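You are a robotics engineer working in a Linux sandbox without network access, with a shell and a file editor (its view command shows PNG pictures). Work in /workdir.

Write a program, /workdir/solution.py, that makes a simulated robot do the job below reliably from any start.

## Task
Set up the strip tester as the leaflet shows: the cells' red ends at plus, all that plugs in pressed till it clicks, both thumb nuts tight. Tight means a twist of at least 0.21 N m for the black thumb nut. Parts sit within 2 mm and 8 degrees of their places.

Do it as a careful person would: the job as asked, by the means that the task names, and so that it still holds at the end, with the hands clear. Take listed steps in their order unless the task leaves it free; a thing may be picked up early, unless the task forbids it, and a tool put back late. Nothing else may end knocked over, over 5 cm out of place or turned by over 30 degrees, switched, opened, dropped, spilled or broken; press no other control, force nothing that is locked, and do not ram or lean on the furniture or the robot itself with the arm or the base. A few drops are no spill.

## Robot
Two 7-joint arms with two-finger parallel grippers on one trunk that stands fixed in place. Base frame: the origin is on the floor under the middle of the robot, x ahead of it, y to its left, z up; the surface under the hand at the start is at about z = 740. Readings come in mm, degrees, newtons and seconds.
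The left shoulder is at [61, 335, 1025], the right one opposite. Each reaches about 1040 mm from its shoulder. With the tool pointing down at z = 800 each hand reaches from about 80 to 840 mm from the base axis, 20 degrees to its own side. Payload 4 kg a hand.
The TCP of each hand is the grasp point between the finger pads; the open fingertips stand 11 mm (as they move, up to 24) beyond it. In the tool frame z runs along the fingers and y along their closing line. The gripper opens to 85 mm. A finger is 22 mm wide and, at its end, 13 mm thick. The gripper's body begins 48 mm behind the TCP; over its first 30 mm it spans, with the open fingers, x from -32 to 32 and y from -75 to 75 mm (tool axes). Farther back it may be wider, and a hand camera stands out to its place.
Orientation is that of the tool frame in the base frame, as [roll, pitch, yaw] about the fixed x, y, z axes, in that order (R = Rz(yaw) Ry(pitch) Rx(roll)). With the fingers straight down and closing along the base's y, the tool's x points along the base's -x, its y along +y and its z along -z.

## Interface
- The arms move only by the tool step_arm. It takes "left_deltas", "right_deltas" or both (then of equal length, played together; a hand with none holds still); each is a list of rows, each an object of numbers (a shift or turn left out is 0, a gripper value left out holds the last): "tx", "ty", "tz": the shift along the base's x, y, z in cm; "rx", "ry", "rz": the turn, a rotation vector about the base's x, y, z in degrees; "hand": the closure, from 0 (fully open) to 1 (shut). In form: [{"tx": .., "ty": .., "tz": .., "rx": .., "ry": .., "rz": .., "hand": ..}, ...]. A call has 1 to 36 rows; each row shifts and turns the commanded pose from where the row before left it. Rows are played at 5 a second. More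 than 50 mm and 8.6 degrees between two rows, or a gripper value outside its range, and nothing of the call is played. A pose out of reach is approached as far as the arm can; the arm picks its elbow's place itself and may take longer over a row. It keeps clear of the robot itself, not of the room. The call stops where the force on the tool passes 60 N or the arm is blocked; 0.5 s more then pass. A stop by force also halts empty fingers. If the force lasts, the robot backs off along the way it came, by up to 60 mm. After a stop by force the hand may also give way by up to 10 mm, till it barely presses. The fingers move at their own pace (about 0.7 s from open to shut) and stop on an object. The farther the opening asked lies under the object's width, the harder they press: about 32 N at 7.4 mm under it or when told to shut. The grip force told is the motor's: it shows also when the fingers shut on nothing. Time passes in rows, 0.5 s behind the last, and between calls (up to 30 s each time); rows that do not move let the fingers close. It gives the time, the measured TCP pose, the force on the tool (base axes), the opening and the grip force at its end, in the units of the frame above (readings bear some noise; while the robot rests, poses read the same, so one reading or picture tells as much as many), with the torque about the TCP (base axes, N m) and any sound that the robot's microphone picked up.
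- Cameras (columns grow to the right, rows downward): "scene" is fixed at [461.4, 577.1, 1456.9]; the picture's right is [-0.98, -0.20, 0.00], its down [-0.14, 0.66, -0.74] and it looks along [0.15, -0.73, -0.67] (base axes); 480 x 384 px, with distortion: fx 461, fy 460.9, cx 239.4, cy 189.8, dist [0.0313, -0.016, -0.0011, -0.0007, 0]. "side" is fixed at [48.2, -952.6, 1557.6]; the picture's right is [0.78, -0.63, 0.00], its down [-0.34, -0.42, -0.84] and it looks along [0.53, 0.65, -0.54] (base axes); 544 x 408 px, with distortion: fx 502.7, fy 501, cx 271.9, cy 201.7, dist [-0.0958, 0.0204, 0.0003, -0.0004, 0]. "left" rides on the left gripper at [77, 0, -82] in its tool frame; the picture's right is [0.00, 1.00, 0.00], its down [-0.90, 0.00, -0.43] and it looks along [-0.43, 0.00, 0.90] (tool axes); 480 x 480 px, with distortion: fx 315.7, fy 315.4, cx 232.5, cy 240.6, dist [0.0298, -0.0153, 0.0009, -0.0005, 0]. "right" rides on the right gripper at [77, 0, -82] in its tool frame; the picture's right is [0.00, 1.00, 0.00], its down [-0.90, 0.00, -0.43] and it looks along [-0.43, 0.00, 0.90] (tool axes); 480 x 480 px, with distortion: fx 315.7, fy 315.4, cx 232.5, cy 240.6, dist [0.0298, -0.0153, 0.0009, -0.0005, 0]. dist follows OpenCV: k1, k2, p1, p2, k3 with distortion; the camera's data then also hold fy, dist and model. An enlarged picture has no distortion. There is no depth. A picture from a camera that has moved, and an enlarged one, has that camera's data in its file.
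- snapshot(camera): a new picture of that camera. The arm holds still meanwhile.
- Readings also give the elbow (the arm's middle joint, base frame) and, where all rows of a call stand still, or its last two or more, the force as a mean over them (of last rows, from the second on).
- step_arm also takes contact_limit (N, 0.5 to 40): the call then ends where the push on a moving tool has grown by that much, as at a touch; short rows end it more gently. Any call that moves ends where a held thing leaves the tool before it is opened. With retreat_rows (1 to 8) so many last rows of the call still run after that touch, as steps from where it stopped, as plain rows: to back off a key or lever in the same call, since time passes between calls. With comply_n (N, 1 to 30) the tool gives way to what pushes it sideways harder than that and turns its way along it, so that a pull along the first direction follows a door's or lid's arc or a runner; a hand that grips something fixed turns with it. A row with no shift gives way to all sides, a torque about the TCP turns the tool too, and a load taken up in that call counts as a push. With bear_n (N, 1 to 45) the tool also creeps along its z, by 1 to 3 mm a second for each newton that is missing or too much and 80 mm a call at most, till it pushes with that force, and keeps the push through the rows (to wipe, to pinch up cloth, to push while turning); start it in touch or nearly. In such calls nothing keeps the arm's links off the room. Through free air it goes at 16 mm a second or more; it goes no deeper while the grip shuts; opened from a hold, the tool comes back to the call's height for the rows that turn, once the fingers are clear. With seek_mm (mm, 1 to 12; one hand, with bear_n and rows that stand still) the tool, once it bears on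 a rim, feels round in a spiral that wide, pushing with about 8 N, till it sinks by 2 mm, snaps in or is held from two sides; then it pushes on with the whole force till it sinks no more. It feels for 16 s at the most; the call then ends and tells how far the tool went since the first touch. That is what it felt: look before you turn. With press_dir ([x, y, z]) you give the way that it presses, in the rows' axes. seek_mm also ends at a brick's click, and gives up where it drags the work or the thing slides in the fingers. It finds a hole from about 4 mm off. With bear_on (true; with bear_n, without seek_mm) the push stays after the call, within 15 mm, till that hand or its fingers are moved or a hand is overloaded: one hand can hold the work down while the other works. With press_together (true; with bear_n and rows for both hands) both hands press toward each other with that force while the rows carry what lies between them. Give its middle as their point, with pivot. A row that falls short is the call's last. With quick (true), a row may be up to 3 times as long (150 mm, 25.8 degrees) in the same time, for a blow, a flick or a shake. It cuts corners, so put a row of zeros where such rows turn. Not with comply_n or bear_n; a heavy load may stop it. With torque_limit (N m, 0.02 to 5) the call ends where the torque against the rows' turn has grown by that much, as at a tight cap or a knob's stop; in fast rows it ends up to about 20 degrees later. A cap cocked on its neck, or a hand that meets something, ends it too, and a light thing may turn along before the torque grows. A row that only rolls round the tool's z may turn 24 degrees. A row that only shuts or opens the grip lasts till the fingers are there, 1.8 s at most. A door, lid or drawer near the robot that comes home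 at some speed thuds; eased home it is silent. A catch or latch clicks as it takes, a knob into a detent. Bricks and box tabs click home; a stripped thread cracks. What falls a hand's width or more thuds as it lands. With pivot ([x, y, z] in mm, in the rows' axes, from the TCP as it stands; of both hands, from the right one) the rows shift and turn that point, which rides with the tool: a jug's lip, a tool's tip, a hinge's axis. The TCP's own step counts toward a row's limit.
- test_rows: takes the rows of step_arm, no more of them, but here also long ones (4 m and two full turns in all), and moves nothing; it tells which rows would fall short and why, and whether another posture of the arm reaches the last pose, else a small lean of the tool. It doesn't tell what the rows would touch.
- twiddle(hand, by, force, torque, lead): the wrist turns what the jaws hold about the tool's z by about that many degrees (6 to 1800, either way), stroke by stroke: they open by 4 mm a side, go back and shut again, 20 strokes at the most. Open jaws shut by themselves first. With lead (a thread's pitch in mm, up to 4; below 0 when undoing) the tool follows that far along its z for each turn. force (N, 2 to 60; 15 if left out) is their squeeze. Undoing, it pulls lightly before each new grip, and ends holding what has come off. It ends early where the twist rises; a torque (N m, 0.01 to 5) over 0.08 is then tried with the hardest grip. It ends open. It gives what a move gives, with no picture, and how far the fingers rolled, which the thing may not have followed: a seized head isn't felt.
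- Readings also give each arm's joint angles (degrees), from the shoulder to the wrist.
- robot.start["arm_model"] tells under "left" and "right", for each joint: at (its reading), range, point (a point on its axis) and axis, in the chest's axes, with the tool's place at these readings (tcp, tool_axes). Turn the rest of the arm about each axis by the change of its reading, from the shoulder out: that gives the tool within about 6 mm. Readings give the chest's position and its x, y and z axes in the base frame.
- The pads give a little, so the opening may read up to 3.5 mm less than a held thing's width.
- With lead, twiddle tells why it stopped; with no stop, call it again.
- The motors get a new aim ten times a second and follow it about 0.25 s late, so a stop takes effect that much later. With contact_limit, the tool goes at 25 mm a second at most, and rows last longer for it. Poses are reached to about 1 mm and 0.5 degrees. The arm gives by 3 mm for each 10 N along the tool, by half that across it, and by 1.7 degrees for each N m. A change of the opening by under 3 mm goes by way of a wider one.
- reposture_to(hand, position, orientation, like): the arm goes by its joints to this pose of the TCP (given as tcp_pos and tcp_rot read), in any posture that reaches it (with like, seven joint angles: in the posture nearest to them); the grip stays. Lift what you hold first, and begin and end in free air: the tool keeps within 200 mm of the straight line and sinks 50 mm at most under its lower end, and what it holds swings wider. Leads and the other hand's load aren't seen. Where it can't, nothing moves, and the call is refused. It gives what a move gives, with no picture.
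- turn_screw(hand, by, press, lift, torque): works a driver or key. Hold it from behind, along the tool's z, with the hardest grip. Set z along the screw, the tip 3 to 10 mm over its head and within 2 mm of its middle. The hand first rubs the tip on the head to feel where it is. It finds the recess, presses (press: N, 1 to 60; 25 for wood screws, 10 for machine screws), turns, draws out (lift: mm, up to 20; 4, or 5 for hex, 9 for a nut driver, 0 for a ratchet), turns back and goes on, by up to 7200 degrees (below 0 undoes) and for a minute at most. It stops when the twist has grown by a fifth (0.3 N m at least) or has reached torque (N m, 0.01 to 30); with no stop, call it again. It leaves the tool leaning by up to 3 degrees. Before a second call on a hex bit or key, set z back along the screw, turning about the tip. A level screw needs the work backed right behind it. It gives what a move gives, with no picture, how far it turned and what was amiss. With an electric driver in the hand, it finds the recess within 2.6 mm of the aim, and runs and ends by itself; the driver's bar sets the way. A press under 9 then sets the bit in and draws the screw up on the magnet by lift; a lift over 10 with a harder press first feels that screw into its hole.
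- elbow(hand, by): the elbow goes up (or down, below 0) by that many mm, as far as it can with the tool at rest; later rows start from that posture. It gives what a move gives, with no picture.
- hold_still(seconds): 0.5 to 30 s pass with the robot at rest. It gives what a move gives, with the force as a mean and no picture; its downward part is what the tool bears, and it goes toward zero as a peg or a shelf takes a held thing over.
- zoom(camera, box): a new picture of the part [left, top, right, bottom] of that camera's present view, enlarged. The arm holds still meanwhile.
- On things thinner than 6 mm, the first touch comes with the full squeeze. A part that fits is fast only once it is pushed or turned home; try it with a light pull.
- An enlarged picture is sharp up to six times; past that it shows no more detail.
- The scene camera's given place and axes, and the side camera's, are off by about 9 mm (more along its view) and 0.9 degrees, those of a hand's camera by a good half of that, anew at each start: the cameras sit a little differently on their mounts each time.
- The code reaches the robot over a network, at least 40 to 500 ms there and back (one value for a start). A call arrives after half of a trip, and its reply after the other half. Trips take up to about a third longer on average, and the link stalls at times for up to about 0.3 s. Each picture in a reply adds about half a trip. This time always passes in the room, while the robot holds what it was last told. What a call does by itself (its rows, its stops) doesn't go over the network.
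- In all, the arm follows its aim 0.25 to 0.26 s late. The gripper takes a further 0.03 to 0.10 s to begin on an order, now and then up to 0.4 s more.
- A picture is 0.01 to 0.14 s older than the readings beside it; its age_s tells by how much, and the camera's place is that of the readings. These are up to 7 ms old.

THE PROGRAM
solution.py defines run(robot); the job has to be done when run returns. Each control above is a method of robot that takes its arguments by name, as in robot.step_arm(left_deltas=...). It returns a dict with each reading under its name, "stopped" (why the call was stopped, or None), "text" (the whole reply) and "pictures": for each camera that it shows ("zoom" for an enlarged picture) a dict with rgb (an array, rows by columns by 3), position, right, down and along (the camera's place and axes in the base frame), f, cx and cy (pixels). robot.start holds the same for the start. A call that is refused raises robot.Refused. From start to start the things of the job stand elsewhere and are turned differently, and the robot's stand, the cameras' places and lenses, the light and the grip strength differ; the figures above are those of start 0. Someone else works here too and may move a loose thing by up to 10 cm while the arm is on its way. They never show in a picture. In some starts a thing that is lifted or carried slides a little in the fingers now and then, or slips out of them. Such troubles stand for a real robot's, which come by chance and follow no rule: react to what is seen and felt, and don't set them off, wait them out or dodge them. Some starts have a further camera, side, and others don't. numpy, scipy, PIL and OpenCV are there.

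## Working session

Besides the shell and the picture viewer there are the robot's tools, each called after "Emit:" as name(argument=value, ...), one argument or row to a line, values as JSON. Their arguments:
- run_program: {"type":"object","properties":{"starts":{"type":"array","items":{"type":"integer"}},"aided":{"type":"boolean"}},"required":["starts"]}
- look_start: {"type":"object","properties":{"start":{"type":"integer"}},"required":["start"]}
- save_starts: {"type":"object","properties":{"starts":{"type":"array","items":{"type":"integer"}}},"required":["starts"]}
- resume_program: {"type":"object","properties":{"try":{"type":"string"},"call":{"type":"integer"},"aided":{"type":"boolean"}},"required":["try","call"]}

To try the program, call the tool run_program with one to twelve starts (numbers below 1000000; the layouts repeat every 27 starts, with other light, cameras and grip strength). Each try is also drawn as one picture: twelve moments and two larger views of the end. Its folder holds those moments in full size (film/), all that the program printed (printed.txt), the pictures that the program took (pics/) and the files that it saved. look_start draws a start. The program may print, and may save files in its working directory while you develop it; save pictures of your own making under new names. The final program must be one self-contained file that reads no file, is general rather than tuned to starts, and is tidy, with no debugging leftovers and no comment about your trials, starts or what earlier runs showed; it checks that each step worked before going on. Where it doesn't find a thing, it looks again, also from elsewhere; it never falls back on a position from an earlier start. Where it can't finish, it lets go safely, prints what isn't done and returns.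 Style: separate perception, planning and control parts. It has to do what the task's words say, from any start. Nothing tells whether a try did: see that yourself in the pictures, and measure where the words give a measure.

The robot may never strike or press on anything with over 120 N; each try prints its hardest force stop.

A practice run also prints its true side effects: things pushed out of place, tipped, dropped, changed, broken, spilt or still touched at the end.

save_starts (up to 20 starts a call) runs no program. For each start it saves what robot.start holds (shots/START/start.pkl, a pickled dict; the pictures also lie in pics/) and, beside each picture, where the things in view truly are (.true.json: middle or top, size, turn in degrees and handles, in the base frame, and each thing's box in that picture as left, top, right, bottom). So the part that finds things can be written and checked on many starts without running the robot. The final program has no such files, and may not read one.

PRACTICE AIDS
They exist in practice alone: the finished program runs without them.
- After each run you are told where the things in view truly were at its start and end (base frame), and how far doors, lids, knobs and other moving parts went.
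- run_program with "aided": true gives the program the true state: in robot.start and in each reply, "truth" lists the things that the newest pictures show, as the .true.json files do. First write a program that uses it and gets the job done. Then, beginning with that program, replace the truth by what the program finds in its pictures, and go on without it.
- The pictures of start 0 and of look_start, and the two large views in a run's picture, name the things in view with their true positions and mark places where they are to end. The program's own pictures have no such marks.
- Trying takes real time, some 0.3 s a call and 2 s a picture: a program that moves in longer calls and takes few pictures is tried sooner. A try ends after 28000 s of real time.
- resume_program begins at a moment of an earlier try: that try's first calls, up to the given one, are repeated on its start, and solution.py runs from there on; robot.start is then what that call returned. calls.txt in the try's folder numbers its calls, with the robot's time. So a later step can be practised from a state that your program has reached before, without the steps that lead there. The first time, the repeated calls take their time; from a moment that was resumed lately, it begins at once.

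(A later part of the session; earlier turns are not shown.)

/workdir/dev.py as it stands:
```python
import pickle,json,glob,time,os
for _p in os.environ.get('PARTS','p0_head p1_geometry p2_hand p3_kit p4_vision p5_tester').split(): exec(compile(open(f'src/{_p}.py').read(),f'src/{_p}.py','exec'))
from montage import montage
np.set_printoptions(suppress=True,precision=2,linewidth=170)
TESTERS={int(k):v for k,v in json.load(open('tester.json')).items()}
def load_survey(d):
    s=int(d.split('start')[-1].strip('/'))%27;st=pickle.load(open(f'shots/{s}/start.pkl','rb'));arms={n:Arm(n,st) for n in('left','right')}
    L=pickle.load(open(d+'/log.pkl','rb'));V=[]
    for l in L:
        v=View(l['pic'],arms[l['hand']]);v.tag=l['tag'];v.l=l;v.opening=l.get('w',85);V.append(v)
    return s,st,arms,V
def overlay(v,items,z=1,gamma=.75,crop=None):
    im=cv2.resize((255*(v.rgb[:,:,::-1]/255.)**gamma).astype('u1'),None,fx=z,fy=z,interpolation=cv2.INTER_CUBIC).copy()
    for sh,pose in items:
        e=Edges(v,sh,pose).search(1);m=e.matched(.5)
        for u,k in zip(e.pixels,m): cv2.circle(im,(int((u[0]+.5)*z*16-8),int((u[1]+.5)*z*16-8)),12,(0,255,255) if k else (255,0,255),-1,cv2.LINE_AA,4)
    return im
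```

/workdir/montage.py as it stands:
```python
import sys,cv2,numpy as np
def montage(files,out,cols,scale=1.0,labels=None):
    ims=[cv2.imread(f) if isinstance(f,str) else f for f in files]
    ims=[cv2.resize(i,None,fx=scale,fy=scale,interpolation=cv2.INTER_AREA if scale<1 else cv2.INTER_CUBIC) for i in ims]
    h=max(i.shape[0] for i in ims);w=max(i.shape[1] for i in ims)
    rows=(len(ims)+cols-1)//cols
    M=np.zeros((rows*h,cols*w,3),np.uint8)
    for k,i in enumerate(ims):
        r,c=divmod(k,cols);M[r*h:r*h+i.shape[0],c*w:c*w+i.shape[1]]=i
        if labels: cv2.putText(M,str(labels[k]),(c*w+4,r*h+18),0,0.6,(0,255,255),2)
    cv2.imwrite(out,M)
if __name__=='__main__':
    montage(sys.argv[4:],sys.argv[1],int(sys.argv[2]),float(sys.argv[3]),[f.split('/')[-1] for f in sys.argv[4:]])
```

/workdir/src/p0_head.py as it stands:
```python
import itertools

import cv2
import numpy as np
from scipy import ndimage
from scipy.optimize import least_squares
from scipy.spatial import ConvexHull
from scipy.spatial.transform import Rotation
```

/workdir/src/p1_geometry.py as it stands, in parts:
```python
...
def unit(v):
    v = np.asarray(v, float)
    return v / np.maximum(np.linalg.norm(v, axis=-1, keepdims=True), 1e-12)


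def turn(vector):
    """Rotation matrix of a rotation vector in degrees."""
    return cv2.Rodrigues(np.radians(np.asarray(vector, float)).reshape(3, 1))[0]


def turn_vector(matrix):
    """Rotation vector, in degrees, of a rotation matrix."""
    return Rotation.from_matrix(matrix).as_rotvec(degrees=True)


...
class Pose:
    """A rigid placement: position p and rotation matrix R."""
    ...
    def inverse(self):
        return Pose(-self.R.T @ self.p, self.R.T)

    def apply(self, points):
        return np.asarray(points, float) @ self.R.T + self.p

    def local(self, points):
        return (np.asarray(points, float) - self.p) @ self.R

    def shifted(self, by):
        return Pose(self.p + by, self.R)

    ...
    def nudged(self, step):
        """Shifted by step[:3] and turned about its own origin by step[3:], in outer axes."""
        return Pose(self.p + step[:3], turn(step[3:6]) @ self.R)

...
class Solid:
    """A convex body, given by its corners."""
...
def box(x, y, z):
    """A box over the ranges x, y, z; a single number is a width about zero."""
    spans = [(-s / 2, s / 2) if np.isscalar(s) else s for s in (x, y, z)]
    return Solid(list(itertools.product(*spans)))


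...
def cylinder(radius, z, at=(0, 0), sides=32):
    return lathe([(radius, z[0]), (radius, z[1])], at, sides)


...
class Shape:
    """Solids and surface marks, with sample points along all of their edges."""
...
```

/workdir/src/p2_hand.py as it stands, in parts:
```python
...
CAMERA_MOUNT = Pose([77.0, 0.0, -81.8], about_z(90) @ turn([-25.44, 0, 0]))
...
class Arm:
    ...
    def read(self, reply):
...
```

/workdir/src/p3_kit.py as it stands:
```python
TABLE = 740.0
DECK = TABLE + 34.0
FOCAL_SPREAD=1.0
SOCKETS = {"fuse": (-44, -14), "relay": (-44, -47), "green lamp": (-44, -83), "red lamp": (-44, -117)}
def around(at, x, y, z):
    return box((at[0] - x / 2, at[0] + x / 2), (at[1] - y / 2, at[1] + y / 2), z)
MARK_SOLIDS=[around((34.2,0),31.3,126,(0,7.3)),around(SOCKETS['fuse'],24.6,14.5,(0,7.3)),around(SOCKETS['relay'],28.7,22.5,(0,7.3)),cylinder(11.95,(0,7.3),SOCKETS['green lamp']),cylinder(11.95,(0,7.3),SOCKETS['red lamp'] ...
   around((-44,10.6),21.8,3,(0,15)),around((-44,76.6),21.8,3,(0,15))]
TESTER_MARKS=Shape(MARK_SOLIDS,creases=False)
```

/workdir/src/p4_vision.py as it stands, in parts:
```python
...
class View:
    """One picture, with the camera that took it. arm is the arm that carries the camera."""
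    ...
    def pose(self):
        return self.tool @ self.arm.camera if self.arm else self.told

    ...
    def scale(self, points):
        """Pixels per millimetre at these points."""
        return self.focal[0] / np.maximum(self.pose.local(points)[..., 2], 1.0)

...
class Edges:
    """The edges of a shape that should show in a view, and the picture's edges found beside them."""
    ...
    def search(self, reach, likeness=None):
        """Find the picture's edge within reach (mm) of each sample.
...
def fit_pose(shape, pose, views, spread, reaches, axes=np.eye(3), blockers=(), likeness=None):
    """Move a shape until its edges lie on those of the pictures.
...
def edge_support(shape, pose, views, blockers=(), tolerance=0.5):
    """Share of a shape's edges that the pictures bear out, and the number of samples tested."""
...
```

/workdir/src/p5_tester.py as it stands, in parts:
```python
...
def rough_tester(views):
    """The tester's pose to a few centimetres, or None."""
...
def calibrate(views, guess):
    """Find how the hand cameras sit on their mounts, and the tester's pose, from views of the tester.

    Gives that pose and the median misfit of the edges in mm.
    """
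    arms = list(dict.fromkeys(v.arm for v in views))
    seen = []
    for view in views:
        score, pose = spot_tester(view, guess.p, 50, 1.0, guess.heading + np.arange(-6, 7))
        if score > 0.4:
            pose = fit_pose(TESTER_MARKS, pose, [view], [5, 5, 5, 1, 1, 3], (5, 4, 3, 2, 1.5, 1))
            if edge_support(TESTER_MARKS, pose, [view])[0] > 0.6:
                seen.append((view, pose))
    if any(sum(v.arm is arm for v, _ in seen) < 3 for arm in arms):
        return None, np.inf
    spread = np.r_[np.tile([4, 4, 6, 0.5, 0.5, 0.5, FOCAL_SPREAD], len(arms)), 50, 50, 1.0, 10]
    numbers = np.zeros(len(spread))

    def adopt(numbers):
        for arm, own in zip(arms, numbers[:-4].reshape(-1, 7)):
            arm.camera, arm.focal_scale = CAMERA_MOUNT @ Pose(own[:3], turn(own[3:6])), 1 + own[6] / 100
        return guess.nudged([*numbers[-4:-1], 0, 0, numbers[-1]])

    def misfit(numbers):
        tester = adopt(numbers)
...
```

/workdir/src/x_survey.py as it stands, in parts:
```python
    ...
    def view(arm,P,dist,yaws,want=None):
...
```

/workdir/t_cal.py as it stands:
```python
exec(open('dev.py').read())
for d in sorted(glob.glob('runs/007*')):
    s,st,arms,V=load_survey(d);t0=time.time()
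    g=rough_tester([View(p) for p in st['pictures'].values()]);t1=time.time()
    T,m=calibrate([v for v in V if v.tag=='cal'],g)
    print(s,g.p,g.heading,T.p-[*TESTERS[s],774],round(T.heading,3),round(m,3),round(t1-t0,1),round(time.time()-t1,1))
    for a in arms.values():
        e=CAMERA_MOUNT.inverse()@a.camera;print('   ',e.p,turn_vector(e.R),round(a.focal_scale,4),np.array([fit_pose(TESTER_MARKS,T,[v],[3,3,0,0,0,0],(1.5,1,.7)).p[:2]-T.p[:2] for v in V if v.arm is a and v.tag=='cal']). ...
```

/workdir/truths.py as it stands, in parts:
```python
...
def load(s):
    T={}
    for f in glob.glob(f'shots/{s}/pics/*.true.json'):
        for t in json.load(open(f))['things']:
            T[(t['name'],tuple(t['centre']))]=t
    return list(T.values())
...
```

```bash
cd /workdir && python3 - <<'E'
s=open('src/p5_tester.py').read()
old=s[s.index("        if score > 0.4:\n"):s.index("    if any(sum(v.arm")]
new='''        if score > 0.4:
            sight = unit(pose.apply([*SOCKETS["relay"], 0]) - view.pose.p)
            fits = [fit_pose(TESTER_MARKS, pose.shifted(k * sight), [view], [6, 6, 8, 0.6, 0.6, 2], (3, 3, 2, 1.5, 1, 1))
                    for k in (-12, -4, 4, 12)]
            support = [edge_support(TESTER_MARKS, fit, [view])[0] for fit in fits]
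            if max(support) > 0.65:
                seen.append((view, fits[np.argmax(support)]))
'''
s=s.replace(old,new)
s=s.replace("[4, 4, 6, 0.5, 0.5, 0.5, FOCAL_SPREAD]","[4, 4, 7, 0.5, 0.5, 0.5, FOCAL_SPREAD]")
open('src/p5_tester.py','w').write(s)
E
sed -i 's/^FOCAL_SPREAD=.*/FOCAL_SPREAD=0.001/' src/p3_kit.py; python3 t_cal.py;  sed -i 's/^FOCAL_SPREAD=.*/FOCAL_SPREAD=1./' src/p3_kit.py; python3 t_cal.py; cat t_fit.py
```

```text
0 [770. -90. 774.] 0.0 [-0.5   0.03  1.64] 0.234 0.233 1.3 8.5
    [-4.45  0.76 -1.15] [ 0.09 -0.22 -0.44] 1.0 [-0.19 -0.23 -0.14 -0.57  0.27 -0.01  0.15 -0.18] [ 0.28 -0.37 -0.47] [0.25 0.13 0.14]
    [-0.57  0.68 -1.32] [ 0.52  0.43 -0.53] 1.0 [ 0.02  0.07 -0.34  0.65  0.29 -0.01  0.11  0.34] [ 0.16  0.84 -1.09] [0.18 0.41 0.42]
1 [722. 111. 774.] 0.0 [ 0.05 -0.35  0.83] -0.447 0.236 1.0 7.8
    [ 2.16 -0.45  8.18] [-0.12 -0.21  0.36] 1.0 [-0.1   0.35 -0.06  0.17 -0.15  0.02 -0.59 -0.41] [-0.38 -0.17 -0.68] [0.22 0.29 0.23]
    [ -5.93  -1.3  -10.  ] [-0.24  0.47  0.59] 1.0 [ 0.57  0.27  0.05  0.14  0.3   0.03  0.25 -0.8 ] [ 1.27 -0.24 -1.19] [0.19 0.14 0.05]
11 [728. -99. 774.] 0.0 [ 0.07 -0.27 -2.07] 0.008 0.381 1.0 8.0
    [ 0.29 -0.8   8.54] [-0.49 -0.26  0.1 ] 1.0 [ 0.38  0.03  0.44  0.72 -0.23  0.3  -0.63  0.38] [-0.3   0.64 -0.58] [0.19 0.2  0.28]
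    [-2.53 -4.6  -5.14] [-0.02  0.18 -0.31] 1.0 [ 0.47 -0.26  0.4  -0.78 -0.25  0.02 -0.55 -0.54] [-0.18 -1.42 -1.44] [0.27 0.5  0.32]
6 [ 476. -138.  774.] 0.0 [ 0.23 -0.48 -0.56] 0.032 0.243 1.0 8.2
    [  2.59   4.4  -11.67] [-0.24 -0.18 -0.31] 1.0 [ 0.08  0.68  0.03  0.15 -0.34 -0.09 -0.43 -0.34] [-0.43  0.07 -0.55] [0.19 0.22 0.11]
    [-2.38 -2.6   2.78] [-0.23  0.09  0.01] 1.0 [ 0.48  0.04  0.04  0.09  0.15  0.01  0.27 -0.48] [ 0.76 -0.62 -0.94] [0.2  0.27 0.2 ]
0 [770. -90. 774.] 0.0 [-0.46  0.01  1.65] 0.269 0.219 1.0 9.8
    [-4.63  0.46  2.6 ] [ 0.03 -0.18 -0.48] 0.9831 [-0.18 -0.22 -0.11 -0.42  0.28  0.01  0.14 -0.14] [ 0.28 -0.37 -0.47] [0.25 0.13 0.14]
    [-0.04  1.05  4.23] [ 0.63  0.33 -0.56] 0.9763 [ 0.03  0.06 -0.37  0.63  0.27 -0.01  0.1   0.35] [ 0.16  0.84 -1.09] [0.18 0.41 0.42]
1 [722. 111. 774.] 0.0 [ 0.04 -0.3   0.86] -0.304 0.234 1.0 8.2
    [ 1.65 -0.68 11.02] [-0.18 -0.05  0.24] 0.9867 [-0.08  0.31 -0.04  0.28 -0.14  0.04 -0.63 -0.47] [-0.38 -0.17 -0.68] [0.22 0.29 0.23]
    [ -6.38  -1.43 -13.28] [-0.26  0.61  0.47] 1.0141 [ 0.54  0.22  0.02  0.16  0.32  0.04  0.26 -0.79] [ 1.27 -0.24 -1.19] [0.19 0.14 0.05]
11 [728. -99. 774.] 0.0 [-0.07 -0.16 -2.19] 0.068 0.294 1.2 7.5
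    [ 1.24 -1.1   1.13] [-0.56 -0.45  0.05] 1.0347 [ 0.25  0.08  0.34  0.59 -0.19  0.25 -0.29  0.32] [-0.3   0.64 -0.58] [0.19 0.2  0.28]
    [ -5.06  -7.08 -22.27] [-0.54  0.67 -0.28] 1.0733 [ 0.43 -0.1   0.5  -0.74 -0.2   0.02 -0.24 -0.68] [-0.18 -1.42 -1.44] [0.27 0.5  0.32]
6 [ 476. -138.  774.] 0.0 [ 0.24 -0.45 -0.55] 0.105 0.252 0.8 7.2
    [ 1.87  4.37 -7.9 ] [-0.26  0.   -0.35] 0.9835 [ 0.07  0.43  0.06  0.25 -0.35 -0.13 -0.46 -0.32] [-0.43  0.07 -0.55] [0.19 0.22 0.11]
    [-2.73 -2.69  0.33] [-0.25  0.18 -0.04] 1.011 [ 0.43  0.01  0.04  0.11  0.16  0.    0.25 -0.49] [ 0.76 -0.62 -0.94] [0.2  0.27 0.2 ]
exec(open('src/p0_head.py').read());exec(open('src/p1_geometry.py').read())
import pickle
from montage import montage
np.set_printoptions(suppress=True,precision=2,linewidth=170)
class V:
    def __init__(s,l):
        p=l['pic'];s.l=l;A=np.array([p['right'],p['down'],p['along']]).T;u,_,v=np.linalg.svd(A)
        s.told=Pose(p['position'],u@v);s.f0=p['f'];s.c=np.array([p['cx'],p['cy']]);s.rgb=p['rgb']
        r,g,b=np.moveaxis(p['rgb'].astype('f4'),2,0);s.ch=cv2.GaussianBlur(np.dstack([(r+g+b)/3,r-g,(r+g)/2-b]),(0,0),.8)
        s.set(np.zeros(7))
    def set(s,e):
        s.pose=s.told@Pose(e[:3],turn(e[3:6]));s.f=s.f0*(1+e[6]/100)
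    def project(s,P):
        q=s.pose.local(P);return q[...,:2]/q[...,2:]*s.f+s.c
def measure(v,P,T,reach):
    uv=v.project(P);t=unit(v.project(P+.1*T)-uv);n=np.c_[-t[:,1],t[:,0]]
    sc=v.f/v.pose.local(P)[:,2];R=int(np.ceil(reach*sc.mean()))+3
    ok=(uv.min(1)>R+1)&(uv.max(1)<478-R);k=np.arange(-R,R+1)
    prof=0
    for j in(-1.5,0,1.5):
        m=(uv[:,None]+n[:,None]*k[None,:,None]+j*t[:,None]).astype('f4');prof=prof+cv2.remap(v.ch,m[...,0],m[...,1],cv2.INTER_LINEAR)/3
    g=np.linalg.norm(prof[:,2:]-prof[:,:-2],axis=2);k=k[1:-1]
    pk=(g[:,1:-1]>=g[:,2:])&(g[:,1:-1]>g[:,:-2]);sco=pk*g[:,1:-1]*np.exp(-.5*(k[1:-1]/(reach*sc.mean()*.7))**2)
    i=sco.argmax(1)+1;r=np.arange(len(i));a,b,c=g[r,i-1],g[r,i],g[r,i+1]
    d=k[i]+np.clip(.5*(a-c)/np.minimum(a-2*b+c,-1e-6),-.5,.5)
    ok&=(sco.max(1)>5)
    return ok,uv+n*d[:,None],n,sc
def draw(v,P,z=1):
    im=cv2.resize(v.rgb[:,:,::-1],None,fx=z,fy=z,interpolation=cv2.INTER_CUBIC).copy()
    for u in v.project(P):
        if abs(u).max()<2000: cv2.circle(im,(int((u[0]+.5)*z*16-8),int((u[1]+.5)*z*16-8)),10,(0,255,255),-1,cv2.LINE_AA,4)
    return im
if __name__=='__main__':
    L=[l for l in pickle.load(open('runs/006_start4/log.pkl','rb')) if l['tag'] in('det',)]
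    Vs=[V(l) for l in L];ids={};G=[ids.setdefault(tuple(l['p']),len(ids)) for l in L]
    S=[(box(32,127,(0,8)),(35,0)),(box(25,15,(0,8)),(-44,-14)),(box(29,23,(0,10)),(-44,-47)),(cylinder(12.5,(0,8)),(-44,-83)),(cylinder(12.5,(0,8)),(-44,-117)),(box(23,3,(0,18)),(-44,12)),(box(23,3,(0,18)),(-44,78))]
    Sh=[Shape([s],creases=False) for s,_ in S]
    e=np.array([-1.78,0.9,-9.21,0.01,0.35,-0.54,1.08]);d=np.array([[*at,1,1,1] for _,at in S],float);z=np.array([770.]);pv=np.zeros((len(ids),6))
    def world(k,P,d,z): return P*d[k,2:]+[625+d[k,0],10+d[k,1],z[0]]
    for it,reach in enumerate((3,2,1.2,.8,.6,.6,.6,.6)):
        M=[]
        for v,g in zip(Vs,G):
            v.set(e);v.pose=v.pose.nudged(pv[g])
            for k,sh in enumerate(Sh):
                eye=(v.pose.p-world(k,np.zeros(3),d,z));i,_=sh.visible_edges(eye);P=sh.points[i]
                ok,uv,n,sc=measure(v,world(k,P,d,z),sh.tangents[i],reach)
                if ok.any(): M.append((v,g,k,P[ok],uv[ok],n[ok],sc[ok]))
        free=it>=6
        def res(x):
            e=x[:7];z=x[7:8];d=x[8:8+5*len(S)].reshape(-1,5);pv=x[8+5*len(S):].reshape(-1,6) if free else np.zeros((len(ids),6))
            for v,g in zip(Vs,G): v.set(e);v.pose=v.pose.nudged(pv[g])
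            return np.concatenate([((v.project(world(k,P,d,z))-uv)*n).sum(1)/sc for v,g,k,P,uv,n,sc in M]+[(pv/[1,1,1,.2,.2,.2]).ravel()*.2])
        x=np.r_[e,z,d.ravel(),pv.ravel() if free else []]
        s=least_squares(res,x,loss='cauchy',f_scale=reach/3,max_nfev=12,x_scale='jac');x=s.x
        e=x[:7];z=x[7:8];d=x[8:8+5*len(S)].reshape(-1,5)
        if free: pv=x[8+5*len(S):].reshape(-1,6)
        print(reach,e,z,np.median(abs(s.fun)))
        if it in(5,7): print(np.c_[d[:,:2],d[:,2:]*[np.ptp(s_.corners,axis=0) for s_,_ in S]])
    print(pv)
```

```bash
cd /workdir && cat > t_c2.py <<'E'
exec(open('dev.py').read())
FOCAL_SPREAD=.001
ims=[];lab=[]
d='runs/007_start11'
s,st,arms,V=load_survey(d)
g=rough_tester([View(p) for p in st['pictures'].values()])
C=[v for v in V if v.tag=='cal']
T,m=calibrate(C,g)
for v in C[4:]:
    print(v.told_focal,v.centre,v.l['pic'].keys())
    p=fit_pose(TESTER_MARKS,T,[v],[6,6,8,.6,.6,2],(2,1.5,1,1,.7))
    print(p.p-T.p,turn_vector(p.R))
    ims.append(overlay(v,[(TESTER_MARKS,T)],z=1.7))
montage(ims,'v/a.png',2)
for s in (0,1,4,6,11,12,27,28,54):
    st=pickle.load(open(f'shots/{s}/start.pkl','rb'))
    print(s,[(c,p['f'],p['cx'],p['cy'],p['dist'][:2]) for c,p in st['pictures'].items()])
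E
python3 t_c2.py
```

```text
[448.9 448.9] [236.2 338.9] dict_keys(['position', 'right', 'down', 'along', 'f', 'cx', 'cy', 'age_s', 'rgb'])
[ 0.58 -0.32 -0.05] [ 0.03  0.04 -0.13]
[448.9 448.9] [236.2 338.9] dict_keys(['position', 'right', 'down', 'along', 'f', 'cx', 'cy', 'age_s', 'rgb'])
[ 0.51 -1.12 -0.29] [ 0.21  0.06 -0.07]
[448.9 448.9] [236.2 338.9] dict_keys(['position', 'right', 'down', 'along', 'f', 'cx', 'cy', 'age_s', 'rgb'])
[-0.17 -0.04  0.23] [ 0.24  0.12 -0.11]
[448.9 448.9] [236.2 338.9] dict_keys(['position', 'right', 'down', 'along', 'f', 'cx', 'cy', 'age_s', 'rgb'])
[-0.09 -0.8  -0.61] [ 0.25  0.07 -0.  ]
0 [('scene', 461.0, 239.4, 189.8, array([ 0.03, -0.02])), ('right', 315.7, 232.5, 240.6, array([ 0.03, -0.02])), ('left', 315.7, 232.5, 240.6, array([ 0.03, -0.02])), ('side', 502.7, 271.9, 201.7, array([-0.1 ,  0.02]))]
1 [('scene', 469.5, 239.4, 189.8, array([ 0.03, -0.02])), ('right', 315.7, 232.5, 240.6, array([ 0.03, -0.02])), ('left', 315.7, 232.5, 240.6, array([ 0.03, -0.02])), ('side', 432.9, 271.9, 201.7, array([-0.1 ,  0.02]))]
4 [('scene', 471.6, 239.4, 189.8, array([ 0.03, -0.02])), ('right', 315.7, 232.5, 240.6, array([ 0.03, -0.02])), ('left', 315.7, 232.5, 240.6, array([ 0.03, -0.02])), ('side', 481.5, 271.9, 201.7, array([-0.1 ,  0.02]))]
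6 [('scene', 487.2, 239.4, 189.8, array([ 0.03, -0.02])), ('right', 315.7, 232.5, 240.6, array([ 0.03, -0.02])), ('left', 315.7, 232.5, 240.6, array([ 0.03, -0.02])), ('side', 453.0, 271.9, 201.7, array([-0.1 ,  0.02]))]
11 [('scene', 447.2, 239.4, 189.8, array([ 0.03, -0.02])), ('right', 315.7, 232.5, 240.6, array([ 0.03, -0.02])), ('left', 315.7, 232.5, 240.6, array([ 0.03, -0.02])), ('side', 502.7, 271.9, 201.7, array([-0.1 ,  0.02]))]
12 [('scene', 384.5, 239.4, 189.8, array([ 0.03, -0.02])), ('right', 315.7, 232.5, 240.6, array([ 0.03, -0.02])), ('left', 315.7, 232.5, 240.6, array([ 0.03, -0.02])), ('side', 455.3, 271.9, 201.7, array([-0.1 ,  0.02]))]
27 [('scene', 438.9, 239.4, 189.8, array([ 0.03, -0.02])), ('right', 315.7, 232.5, 240.6, array([ 0.03, -0.02])), ('left', 315.7, 232.5, 240.6, array([ 0.03, -0.02])), ('side', 355.1, 271.9, 201.7, array([-0.1 ,  0.02]))]
28 [('scene', 409.2, 239.4, 189.8, array([ 0.03, -0.02])), ('right', 315.7, 232.5, 240.6, array([ 0.03, -0.02])), ('left', 315.7, 232.5, 240.6, array([ 0.03, -0.02])), ('side', 502.7, 271.9, 201.7, array([-0.1 ,  0.02]))]
54 [('scene', 386.2, 239.4, 189.8, array([ 0.03, -0.02])), ('right', 315.7, 232.5, 240.6, array([ 0.03, -0.02])), ('left', 315.7, 232.5, 240.6, array([ 0.03, -0.02])), ('side', 476.5, 271.9, 201.7, array([-0.1 ,  0.02]))]
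```

View /workdir/v/a.png

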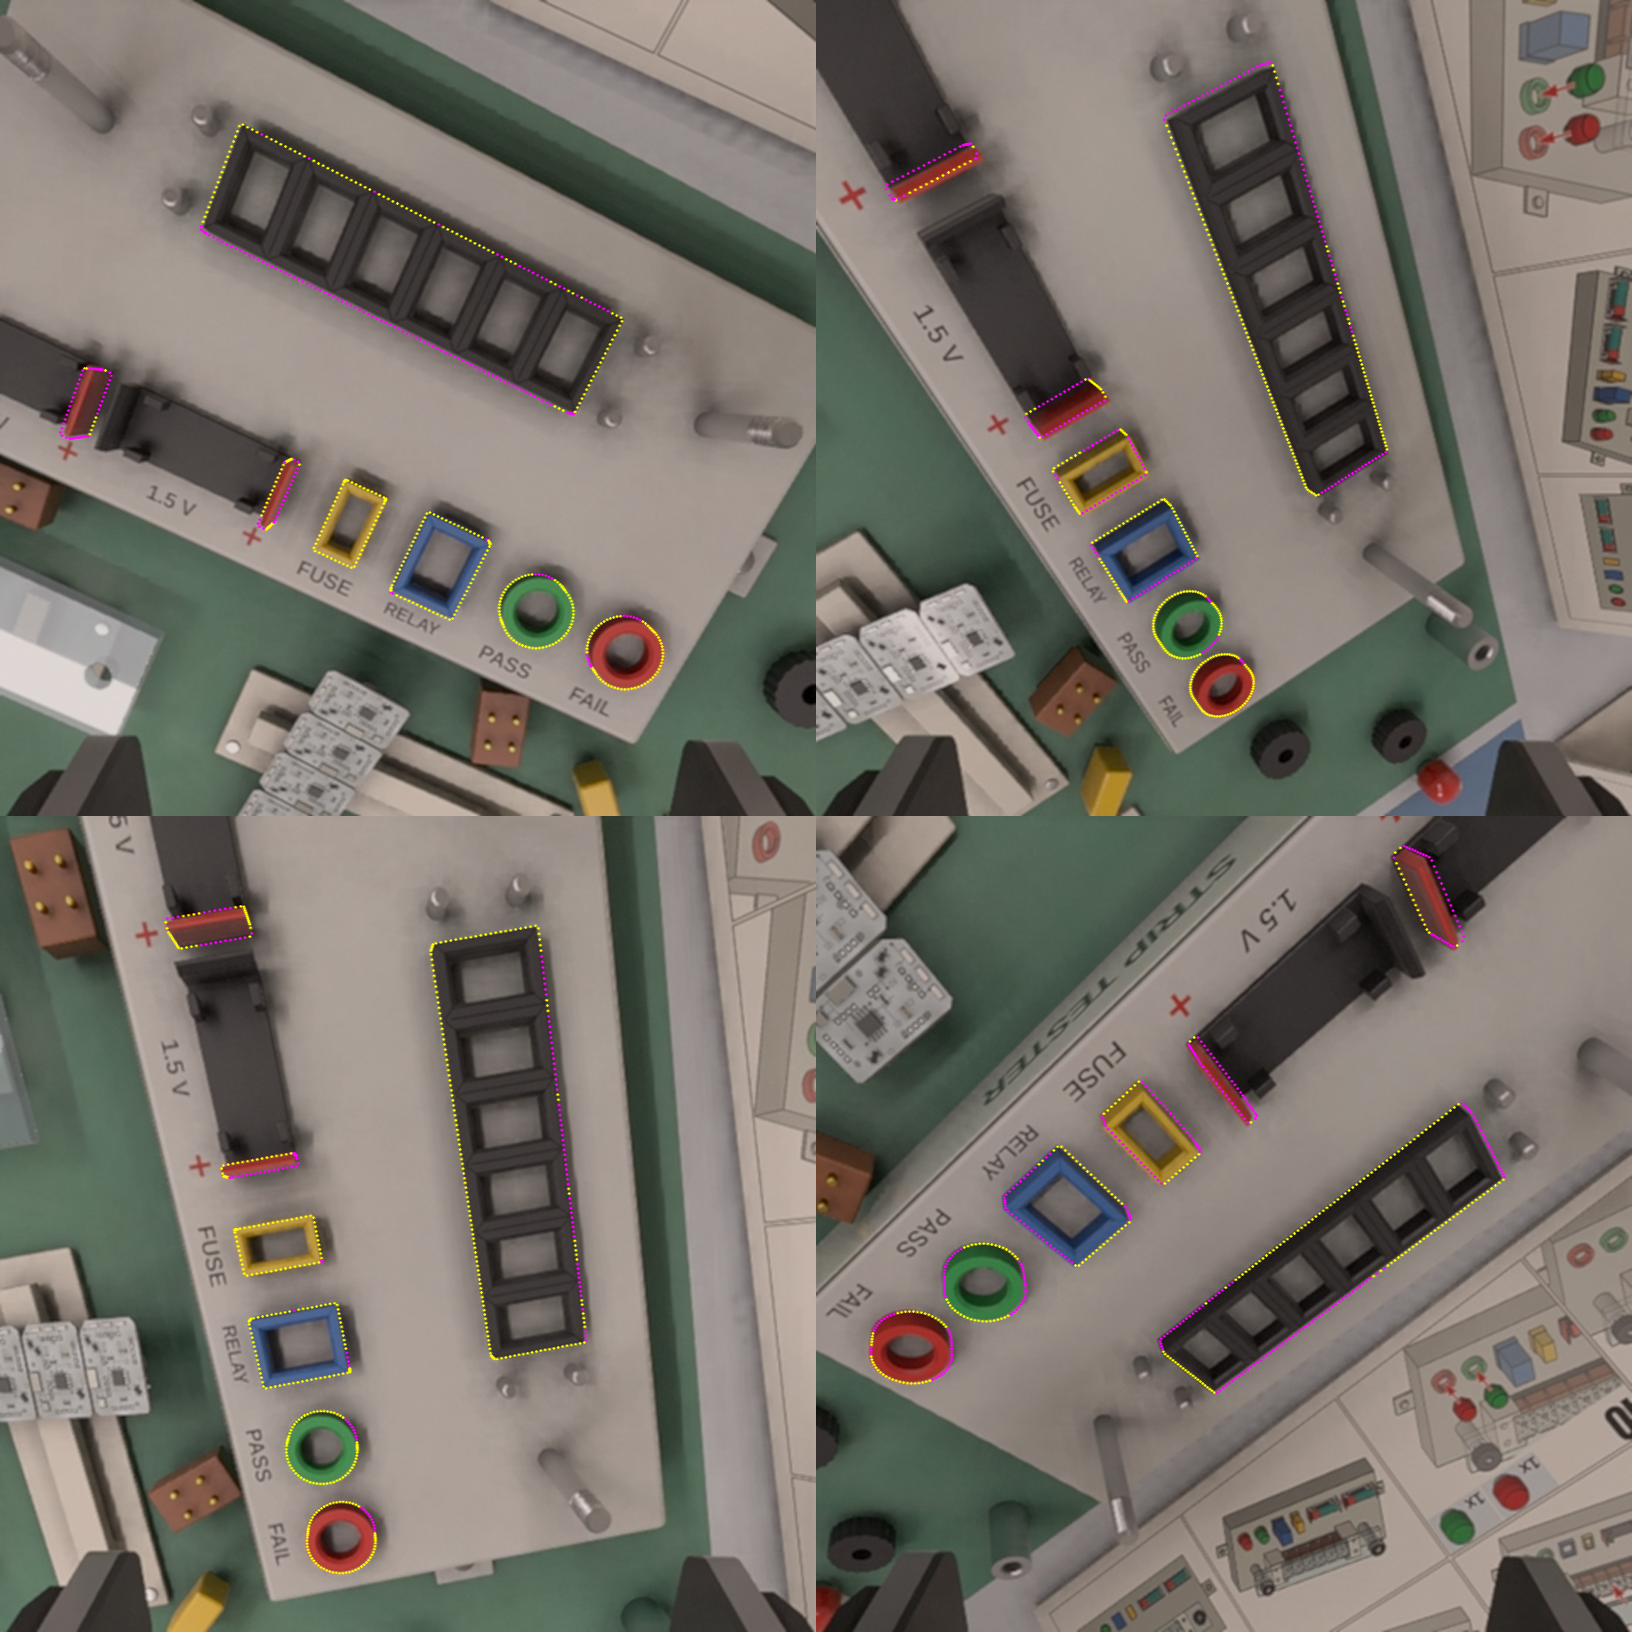

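```bash
cd /workdir && cat > t_joint.py <<'E'
exec(open('dev.py').read())
import sys
FOCAL_SPREAD=.001
D=[]
for d in sorted(glob.glob('runs/007*')):
    s,st,arms,V=load_survey(d)
    g=rough_tester([View(p) for p in st['pictures'].values()])
    T,m=calibrate([v for v in V if v.tag=='cal'],g)
    D.append((s,arms,V,Pose([*TESTERS[s],774])))
S=[(box(31.3,126,(0,7.3)),(34.2,0)),(box(24.6,14.5,(0,7.3)),(-44,-14)),(box(28.7,22.5,(0,7.3)),(-44,-47)),(cylinder(12,(0,7.3)),(-44,-83)),(cylinder(12,(0,7.3)),(-44,-117)),(box(21.8,3,(0,15)),(-44,11)),(box(21.8,3,(0,15)),(-44,77)),(box(148,276,(-.1,0)),(0,0))]
dims=np.array([[*at,1,1,1] for _,at in S],float)
cams=[a for _,arms,_,_ in D for a in arms.values()]
cp=np.array([[*(e:=CAMERA_MOUNT.inverse()@a.camera).p,*turn_vector(e.R),0,0,0] for a in cams])
tp=np.zeros((len(cams),4))
for k,(s,arms,V,T) in enumerate(D):
    for v in V: v.c0=v.centre.copy()
def run(fs,cs,reaches):
  global dims,cp,tp
  for reach in reaches:
    M=[]
    for k,a in enumerate(cams):
        s,arms,V,T0=D[k//2];T=T0.nudged([*tp[k,:3],0,0,tp[k,3]])
        a.camera=CAMERA_MOUNT@Pose(cp[k,:3],turn(cp[k,3:6]));a.focal_scale=1+cp[k,6]/100
        for v in V:
            if v.arm is not a: continue
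            v.centre=v.c0+cp[k,7:]*v.told_focal[0]/315.7
            for j,(so,_) in enumerate(S):
                if j==7: continue
                sh=Shape([Solid(so.corners*dims[j,2:]+[*dims[j,:2],0])],creases=False,spacing=2)
                e=Edges(v,sh,T).search(reach);f=e.found
                if f.sum()>3: M.append((k,v,j,(e.local[f]-[*dims[j,:2],0])/dims[j,2:],e.pixels[f]+e.across[f]*e.offset[f,None],e.across[f],e.scale[f]))
    def one(m,c,t,dm):
        k,v,j,P,uv,n,sc=m
        q=(v.tool@CAMERA_MOUNT@Pose(c[:3],turn(c[3:6]))).local(D[k//2][3].nudged([*t[:3],0,0,t[3]]).apply(P*dm[2:]+[*dm[:2],0]))
        return ((q[:,:2]/q[:,2:]*v.told_focal*(1+c[6]/100)+v.c0+c[7:]*v.told_focal[0]/315.7-uv)*n).sum(1)/sc
    nc=len(cams);N=nc*13+dims.size
    for it in range(3):
        H=np.zeros((N,N));b=np.zeros(N);R=[]
        for m in M:
            k,v,j=m[:3];x=np.r_[cp[k],tp[k],dims[j]];f=lambda x:one(m,x[:9],x[9:13],x[13:]);r=f(x)
            J=np.array([(f(x+1e-4*e)-r)/1e-4 for e in np.eye(18)]).T;w=1/(1+(r/(.35*reach))**2)**2
            i=np.r_[k*13+np.arange(13),nc*13+j*5+np.arange(5)]
            H[np.ix_(i,i)]+=J.T@(J*w[:,None]);b[i]+=J.T@(w*r);R.append(r)
        x=np.r_[np.c_[cp,tp].ravel(),dims.ravel()];x0=np.r_[np.zeros(nc*13),np.array([[*at,1,1,1] for _,at in S]).ravel()]
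        sp=np.r_[np.tile([5,5,8,.6,.6,.6,fs,cs,cs,1,1,1,.3],nc),np.tile([1,1,.1,.3,.2],len(S))]
        x=x-np.linalg.solve(H+np.diag(sp**-2.),b+(x-x0)/sp**2)
        y=x[:nc*13].reshape(-1,13);cp,tp,dims=y[:,:9],y[:,9:],x[nc*13:].reshape(-1,5)
  print('fs',fs,'cs',cs,'med',np.median(abs(np.concatenate(R))),[round(float(np.median(abs(np.concatenate([r for r,m in zip(R,M) if m[0]==k])))),2) for k in range(nc)])
  print(np.c_[cp,tp]);print(np.c_[dims[:,:2],dims[:,2:]*[np.ptp(s_.corners,axis=0) for s_,_ in S]][:7])
run(.001,.001,(2.5,2,1.5,1,1))
run(5,.001,(2,1.5,1,1))
run(5,8,(2,1.5,1,1))
E
python3 t_joint.py
```

```text
fs 0.001 cs 0.001 med 0.09294901590496665 [0.09, 0.09, 0.08, 0.07, 0.1, 0.1, 0.12, 0.1]
[[ -4.53  -1.06   0.28  -0.11  -0.2   -0.41  -0.    -0.    -0.     0.17  -0.61  -0.11   0.12]
 [  0.74  -0.6    0.5    0.48  -0.01  -0.2   -0.     0.    -0.    -0.05   0.75  -0.41  -0.14]
 [  2.52  -0.59   8.47  -0.19  -0.09  -0.03  -0.    -0.     0.    -0.63  -0.15   0.38  -0.02]
 [ -4.37  -0.3   -8.25   0.14   0.38   0.08   0.     0.     0.     1.11  -0.31  -0.57  -0.04]
 [  1.22   1.16   7.18  -0.37  -0.55   0.11  -0.    -0.    -0.    -0.48   0.93  -0.3    0.  ]
 [ -2.13  -2.91  -6.54   0.03   0.16  -0.46   0.    -0.    -0.    -0.33  -1.25  -0.62  -0.  ]
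 [  1.45   4.93 -12.09  -0.27   0.13  -0.11  -0.    -0.     0.    -0.59   0.05  -0.09   0.01]
 [ -1.35  -2.54   3.22  -0.21  -0.05  -0.09   0.    -0.    -0.     0.76  -0.56  -0.89  -0.04]]
[[  33.98   -0.01   30.72  125.78    7.88]
 [ -44.04  -14.02   24.31   14.51    8.51]
 [ -43.97  -47.     28.54   22.55    8.1 ]
 [ -43.93  -82.99   23.85   23.83    7.85]
 [ -43.91 -116.96   23.7    23.72    7.96]
 [ -44.02   10.44   21.55    2.57   15.91]
 [ -43.97   76.39   21.9     2.41   15.12]]
fs 5 cs 0.001 med 0.09066542553538548 [0.08, 0.09, 0.07, 0.07, 0.1, 0.1, 0.11, 0.11]
[[ -4.55  -1.09   0.4   -0.12  -0.2   -0.41  -0.05  -0.    -0.     0.17  -0.61  -0.11   0.11]
 [  0.75  -0.59   0.65   0.49  -0.01  -0.2   -0.06   0.    -0.    -0.06   0.76  -0.4   -0.15]
 [  2.49  -0.63   8.87  -0.2   -0.08  -0.03  -0.16  -0.    -0.    -0.62  -0.14   0.39  -0.02]
 [ -4.4   -0.27  -8.51   0.14   0.39   0.09   0.1    0.     0.     1.1   -0.31  -0.55  -0.05]
 [  1.16   1.12   7.65  -0.37  -0.54   0.11  -0.19  -0.    -0.    -0.46   0.93  -0.3   -0.  ]
 [ -2.25  -2.87  -7.35   0.03   0.18  -0.45   0.31  -0.     0.    -0.35  -1.26  -0.6   -0.01]
 [  1.58   4.88 -10.6   -0.26   0.1   -0.12  -0.52  -0.    -0.    -0.54   0.02  -0.19  -0.  ]
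 [ -1.46  -2.46   1.73  -0.2   -0.03  -0.08   0.6   -0.    -0.     0.75  -0.59  -0.92  -0.04]]
[[  34.01   -0.01   30.77  125.81    7.82]
 [ -44.04  -14.03   24.31   14.5     8.52]
 [ -43.97  -47.02   28.54   22.53    8.11]
 [ -43.92  -83.     23.85   23.81    7.83]
 [ -43.89 -116.97   23.71   23.73    7.9 ]
 [ -44.03   10.42   21.53    2.6    15.94]
 [ -43.98   76.4    21.88    2.47   15.01]]
fs 5 cs 8 med 0.0892111554330815 [0.08, 0.09, 0.08, 0.07, 0.1, 0.1, 0.1, 0.09]
[[-4.62 -1.17  0.78 -0.04 -0.21 -0.4  -0.16 -0.18 -0.52  0.17 -0.6  -0.08  0.11]
 [ 0.85 -0.65  0.97  0.52  0.02 -0.21 -0.16  0.28 -0.27 -0.05  0.78 -0.4  -0.13]
 [ 2.29 -0.63  9.03 -0.14 -0.12 -0.03 -0.2  -0.53 -0.33 -0.63 -0.13  0.4  -0.01]
 [-4.3  -0.16 -8.65  0.11  0.39  0.09  0.13  0.17  0.3   1.1  -0.32 -0.5  -0.04]
 [ 1.09  0.68  8.95 -0.14 -0.56  0.12 -0.55 -0.22 -1.79 -0.45  0.9  -0.33  0.  ]
 [-2.36 -2.88 -7.48 -0.02  0.14 -0.45  0.35 -0.4   0.23 -0.33 -1.28 -0.57 -0.01]
 [ 1.1   5.09 -9.73 -0.01 -0.08 -0.09 -0.82 -1.63 -1.26 -0.65  0.06  0.01 -0.02]
 [-1.79 -2.76  2.82 -0.08 -0.08 -0.08  0.25 -0.74 -1.03  0.77 -0.59 -0.92 -0.03]]
[[  33.97   -0.02   30.74  125.81    7.84]
 [ -44.04  -14.03   24.31   14.5     8.49]
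 [ -43.98  -47.01   28.54   22.54    8.09]
 [ -43.93  -82.99   23.84   23.81    7.82]
 [ -43.9  -116.96   23.7    23.73    7.89]
 [ -44.03   10.43   21.52    2.6    15.91]
 [ -43.97   76.39   21.87    2.53   14.84]]
```

```bash
cd /workdir && python3 - <<'E'
import pickle,numpy as np,cv2
from montage import montage
L=pickle.load(open('runs/005_start0/log.pkl','rb'))
print([(i,l['tag'],l['hand']) for i,l in enumerate(L)])
ims=[(255*(l['pic']['rgb'][:,:,::-1]/255.)**.8).astype('u1') for l in L]
montage(ims[:30],'v/a.png',6,.6,[f"{i} {l['tag']}" for i,l in enumerate(L)][:30])
E
ls runs/004_start0/pics runs/003_start0/pics | head -60
```

```text
[(0, 'y0a0', 'right'), (1, 'y0a0', 'right'), (2, 'y0a0', 'right'), (3, 'y0a0', 'right'), (4, 'y0a0', 'right'), (5, 'y0a0', 'right'), (6, 'y0a0', 'right'), (7, 'y0a0', 'right'), (8, 'y0a20', 'right'), (9, 'y0a20', 'right'), (10, 'y45a15', 'right'), (11, 'y45a15', 'right'), (12, 'y90a15', 'right'), (13, 'y90a15', 'right'), (14, 'y90a15', 'right'), (15, 'y90a15', 'right'), (16, 'y90a15', 'right'), (17, 'y90a15', 'right'), (18, 'y90a15', 'right'), (19, 'y90a15', 'right'), (20, 'y-20a15', 'right'), (21, 'y-20a15', 'right'), (22, '', 'left'), (23, 'block', 'left'), (24, '', 'left'), (25, 'stop', 'left'), (26, 'stop', 'left'), (27, '', 'left'), (28, 'plate', 'left'), (29, 'plate', 'left'), (30, '', 'right'), (31, 'strip', 'right'), (32, 'strip', 'right'), (33, 'fuse', 'right'), (34, '', 'right'), (35, 'sleeve', 'right'), (36, 'cell', 'right'), (37, 'holder', 'right'), (38, 'nut', 'right')]
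runs/003_start0/pics:
000_left.json
000_left.png
000_right.json
000_right.png
000_scene.json
000_scene.png
000_side.json
000_side.png
003_right.json
003_right.png
004_zoom.json
004_zoom.png
006_zoom.json
006_zoom.png
007_zoom.json
007_zoom.png
008_zoom.json
008_zoom.png
009_zoom.json
009_zoom.png
010_zoom.json
010_zoom.png
011_zoom.json
011_zoom.png
012_zoom.json
012_zoom.png
013_zoom.json
013_zoom.png
014_zoom.json
014_zoom.png
015_zoom.json
015_zoom.png
016_zoom.json
016_zoom.png
017_zoom.json
017_zoom.png

runs/004_start0/pics:
000_left.json
000_left.png
000_right.json
000_right.png
000_scene.json
000_scene.png
000_side.json
000_side.png
002_right.json
002_right.png
003_zoom.json
003_zoom.png
004_zoom.json
004_zoom.png
005_zoom.json
005_zoom.png
006_zoom.json
006_zoom.png
007_zoom.json
007_zoom.png
008_zoom.json
```

View /workdir/v/a.png

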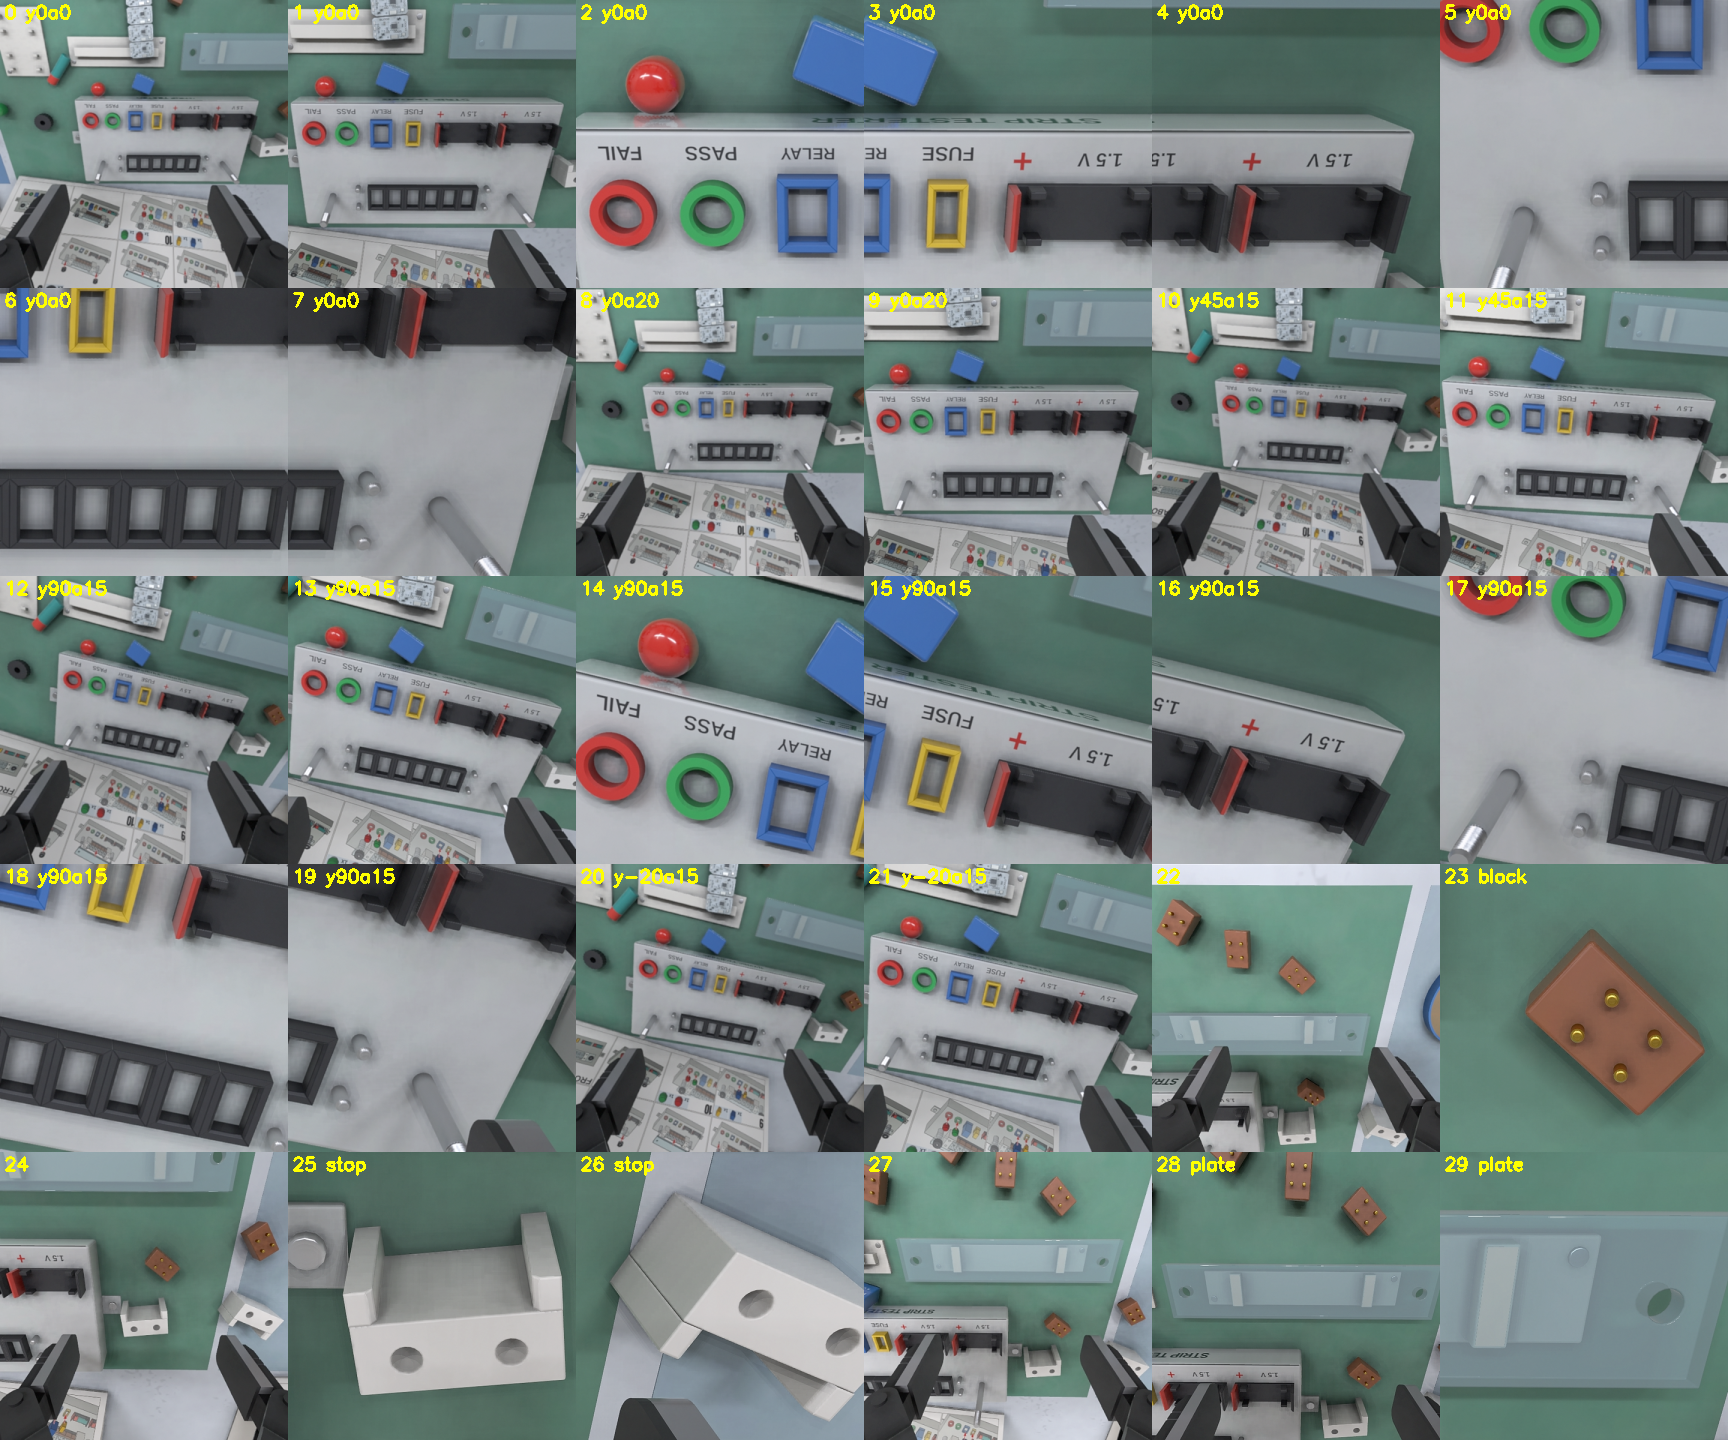

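```bash
cd /workdir && python3 montage.py v/a.png 4 .9 $(ls runs/004_start0/pics/*zoom.png | head -16); python3 - <<'E'
import pickle,numpy as np,cv2
from montage import montage
L=pickle.load(open('runs/005_start0/log.pkl','rb'))
ims=[(255*(l['pic']['rgb'][:,:,::-1]/255.)**.8).astype('u1') for l in L]
montage([ims[i] for i in(31,32,33,35,36,38)],'v/b.png',3,.8)
E
```

```text
(no output)
```

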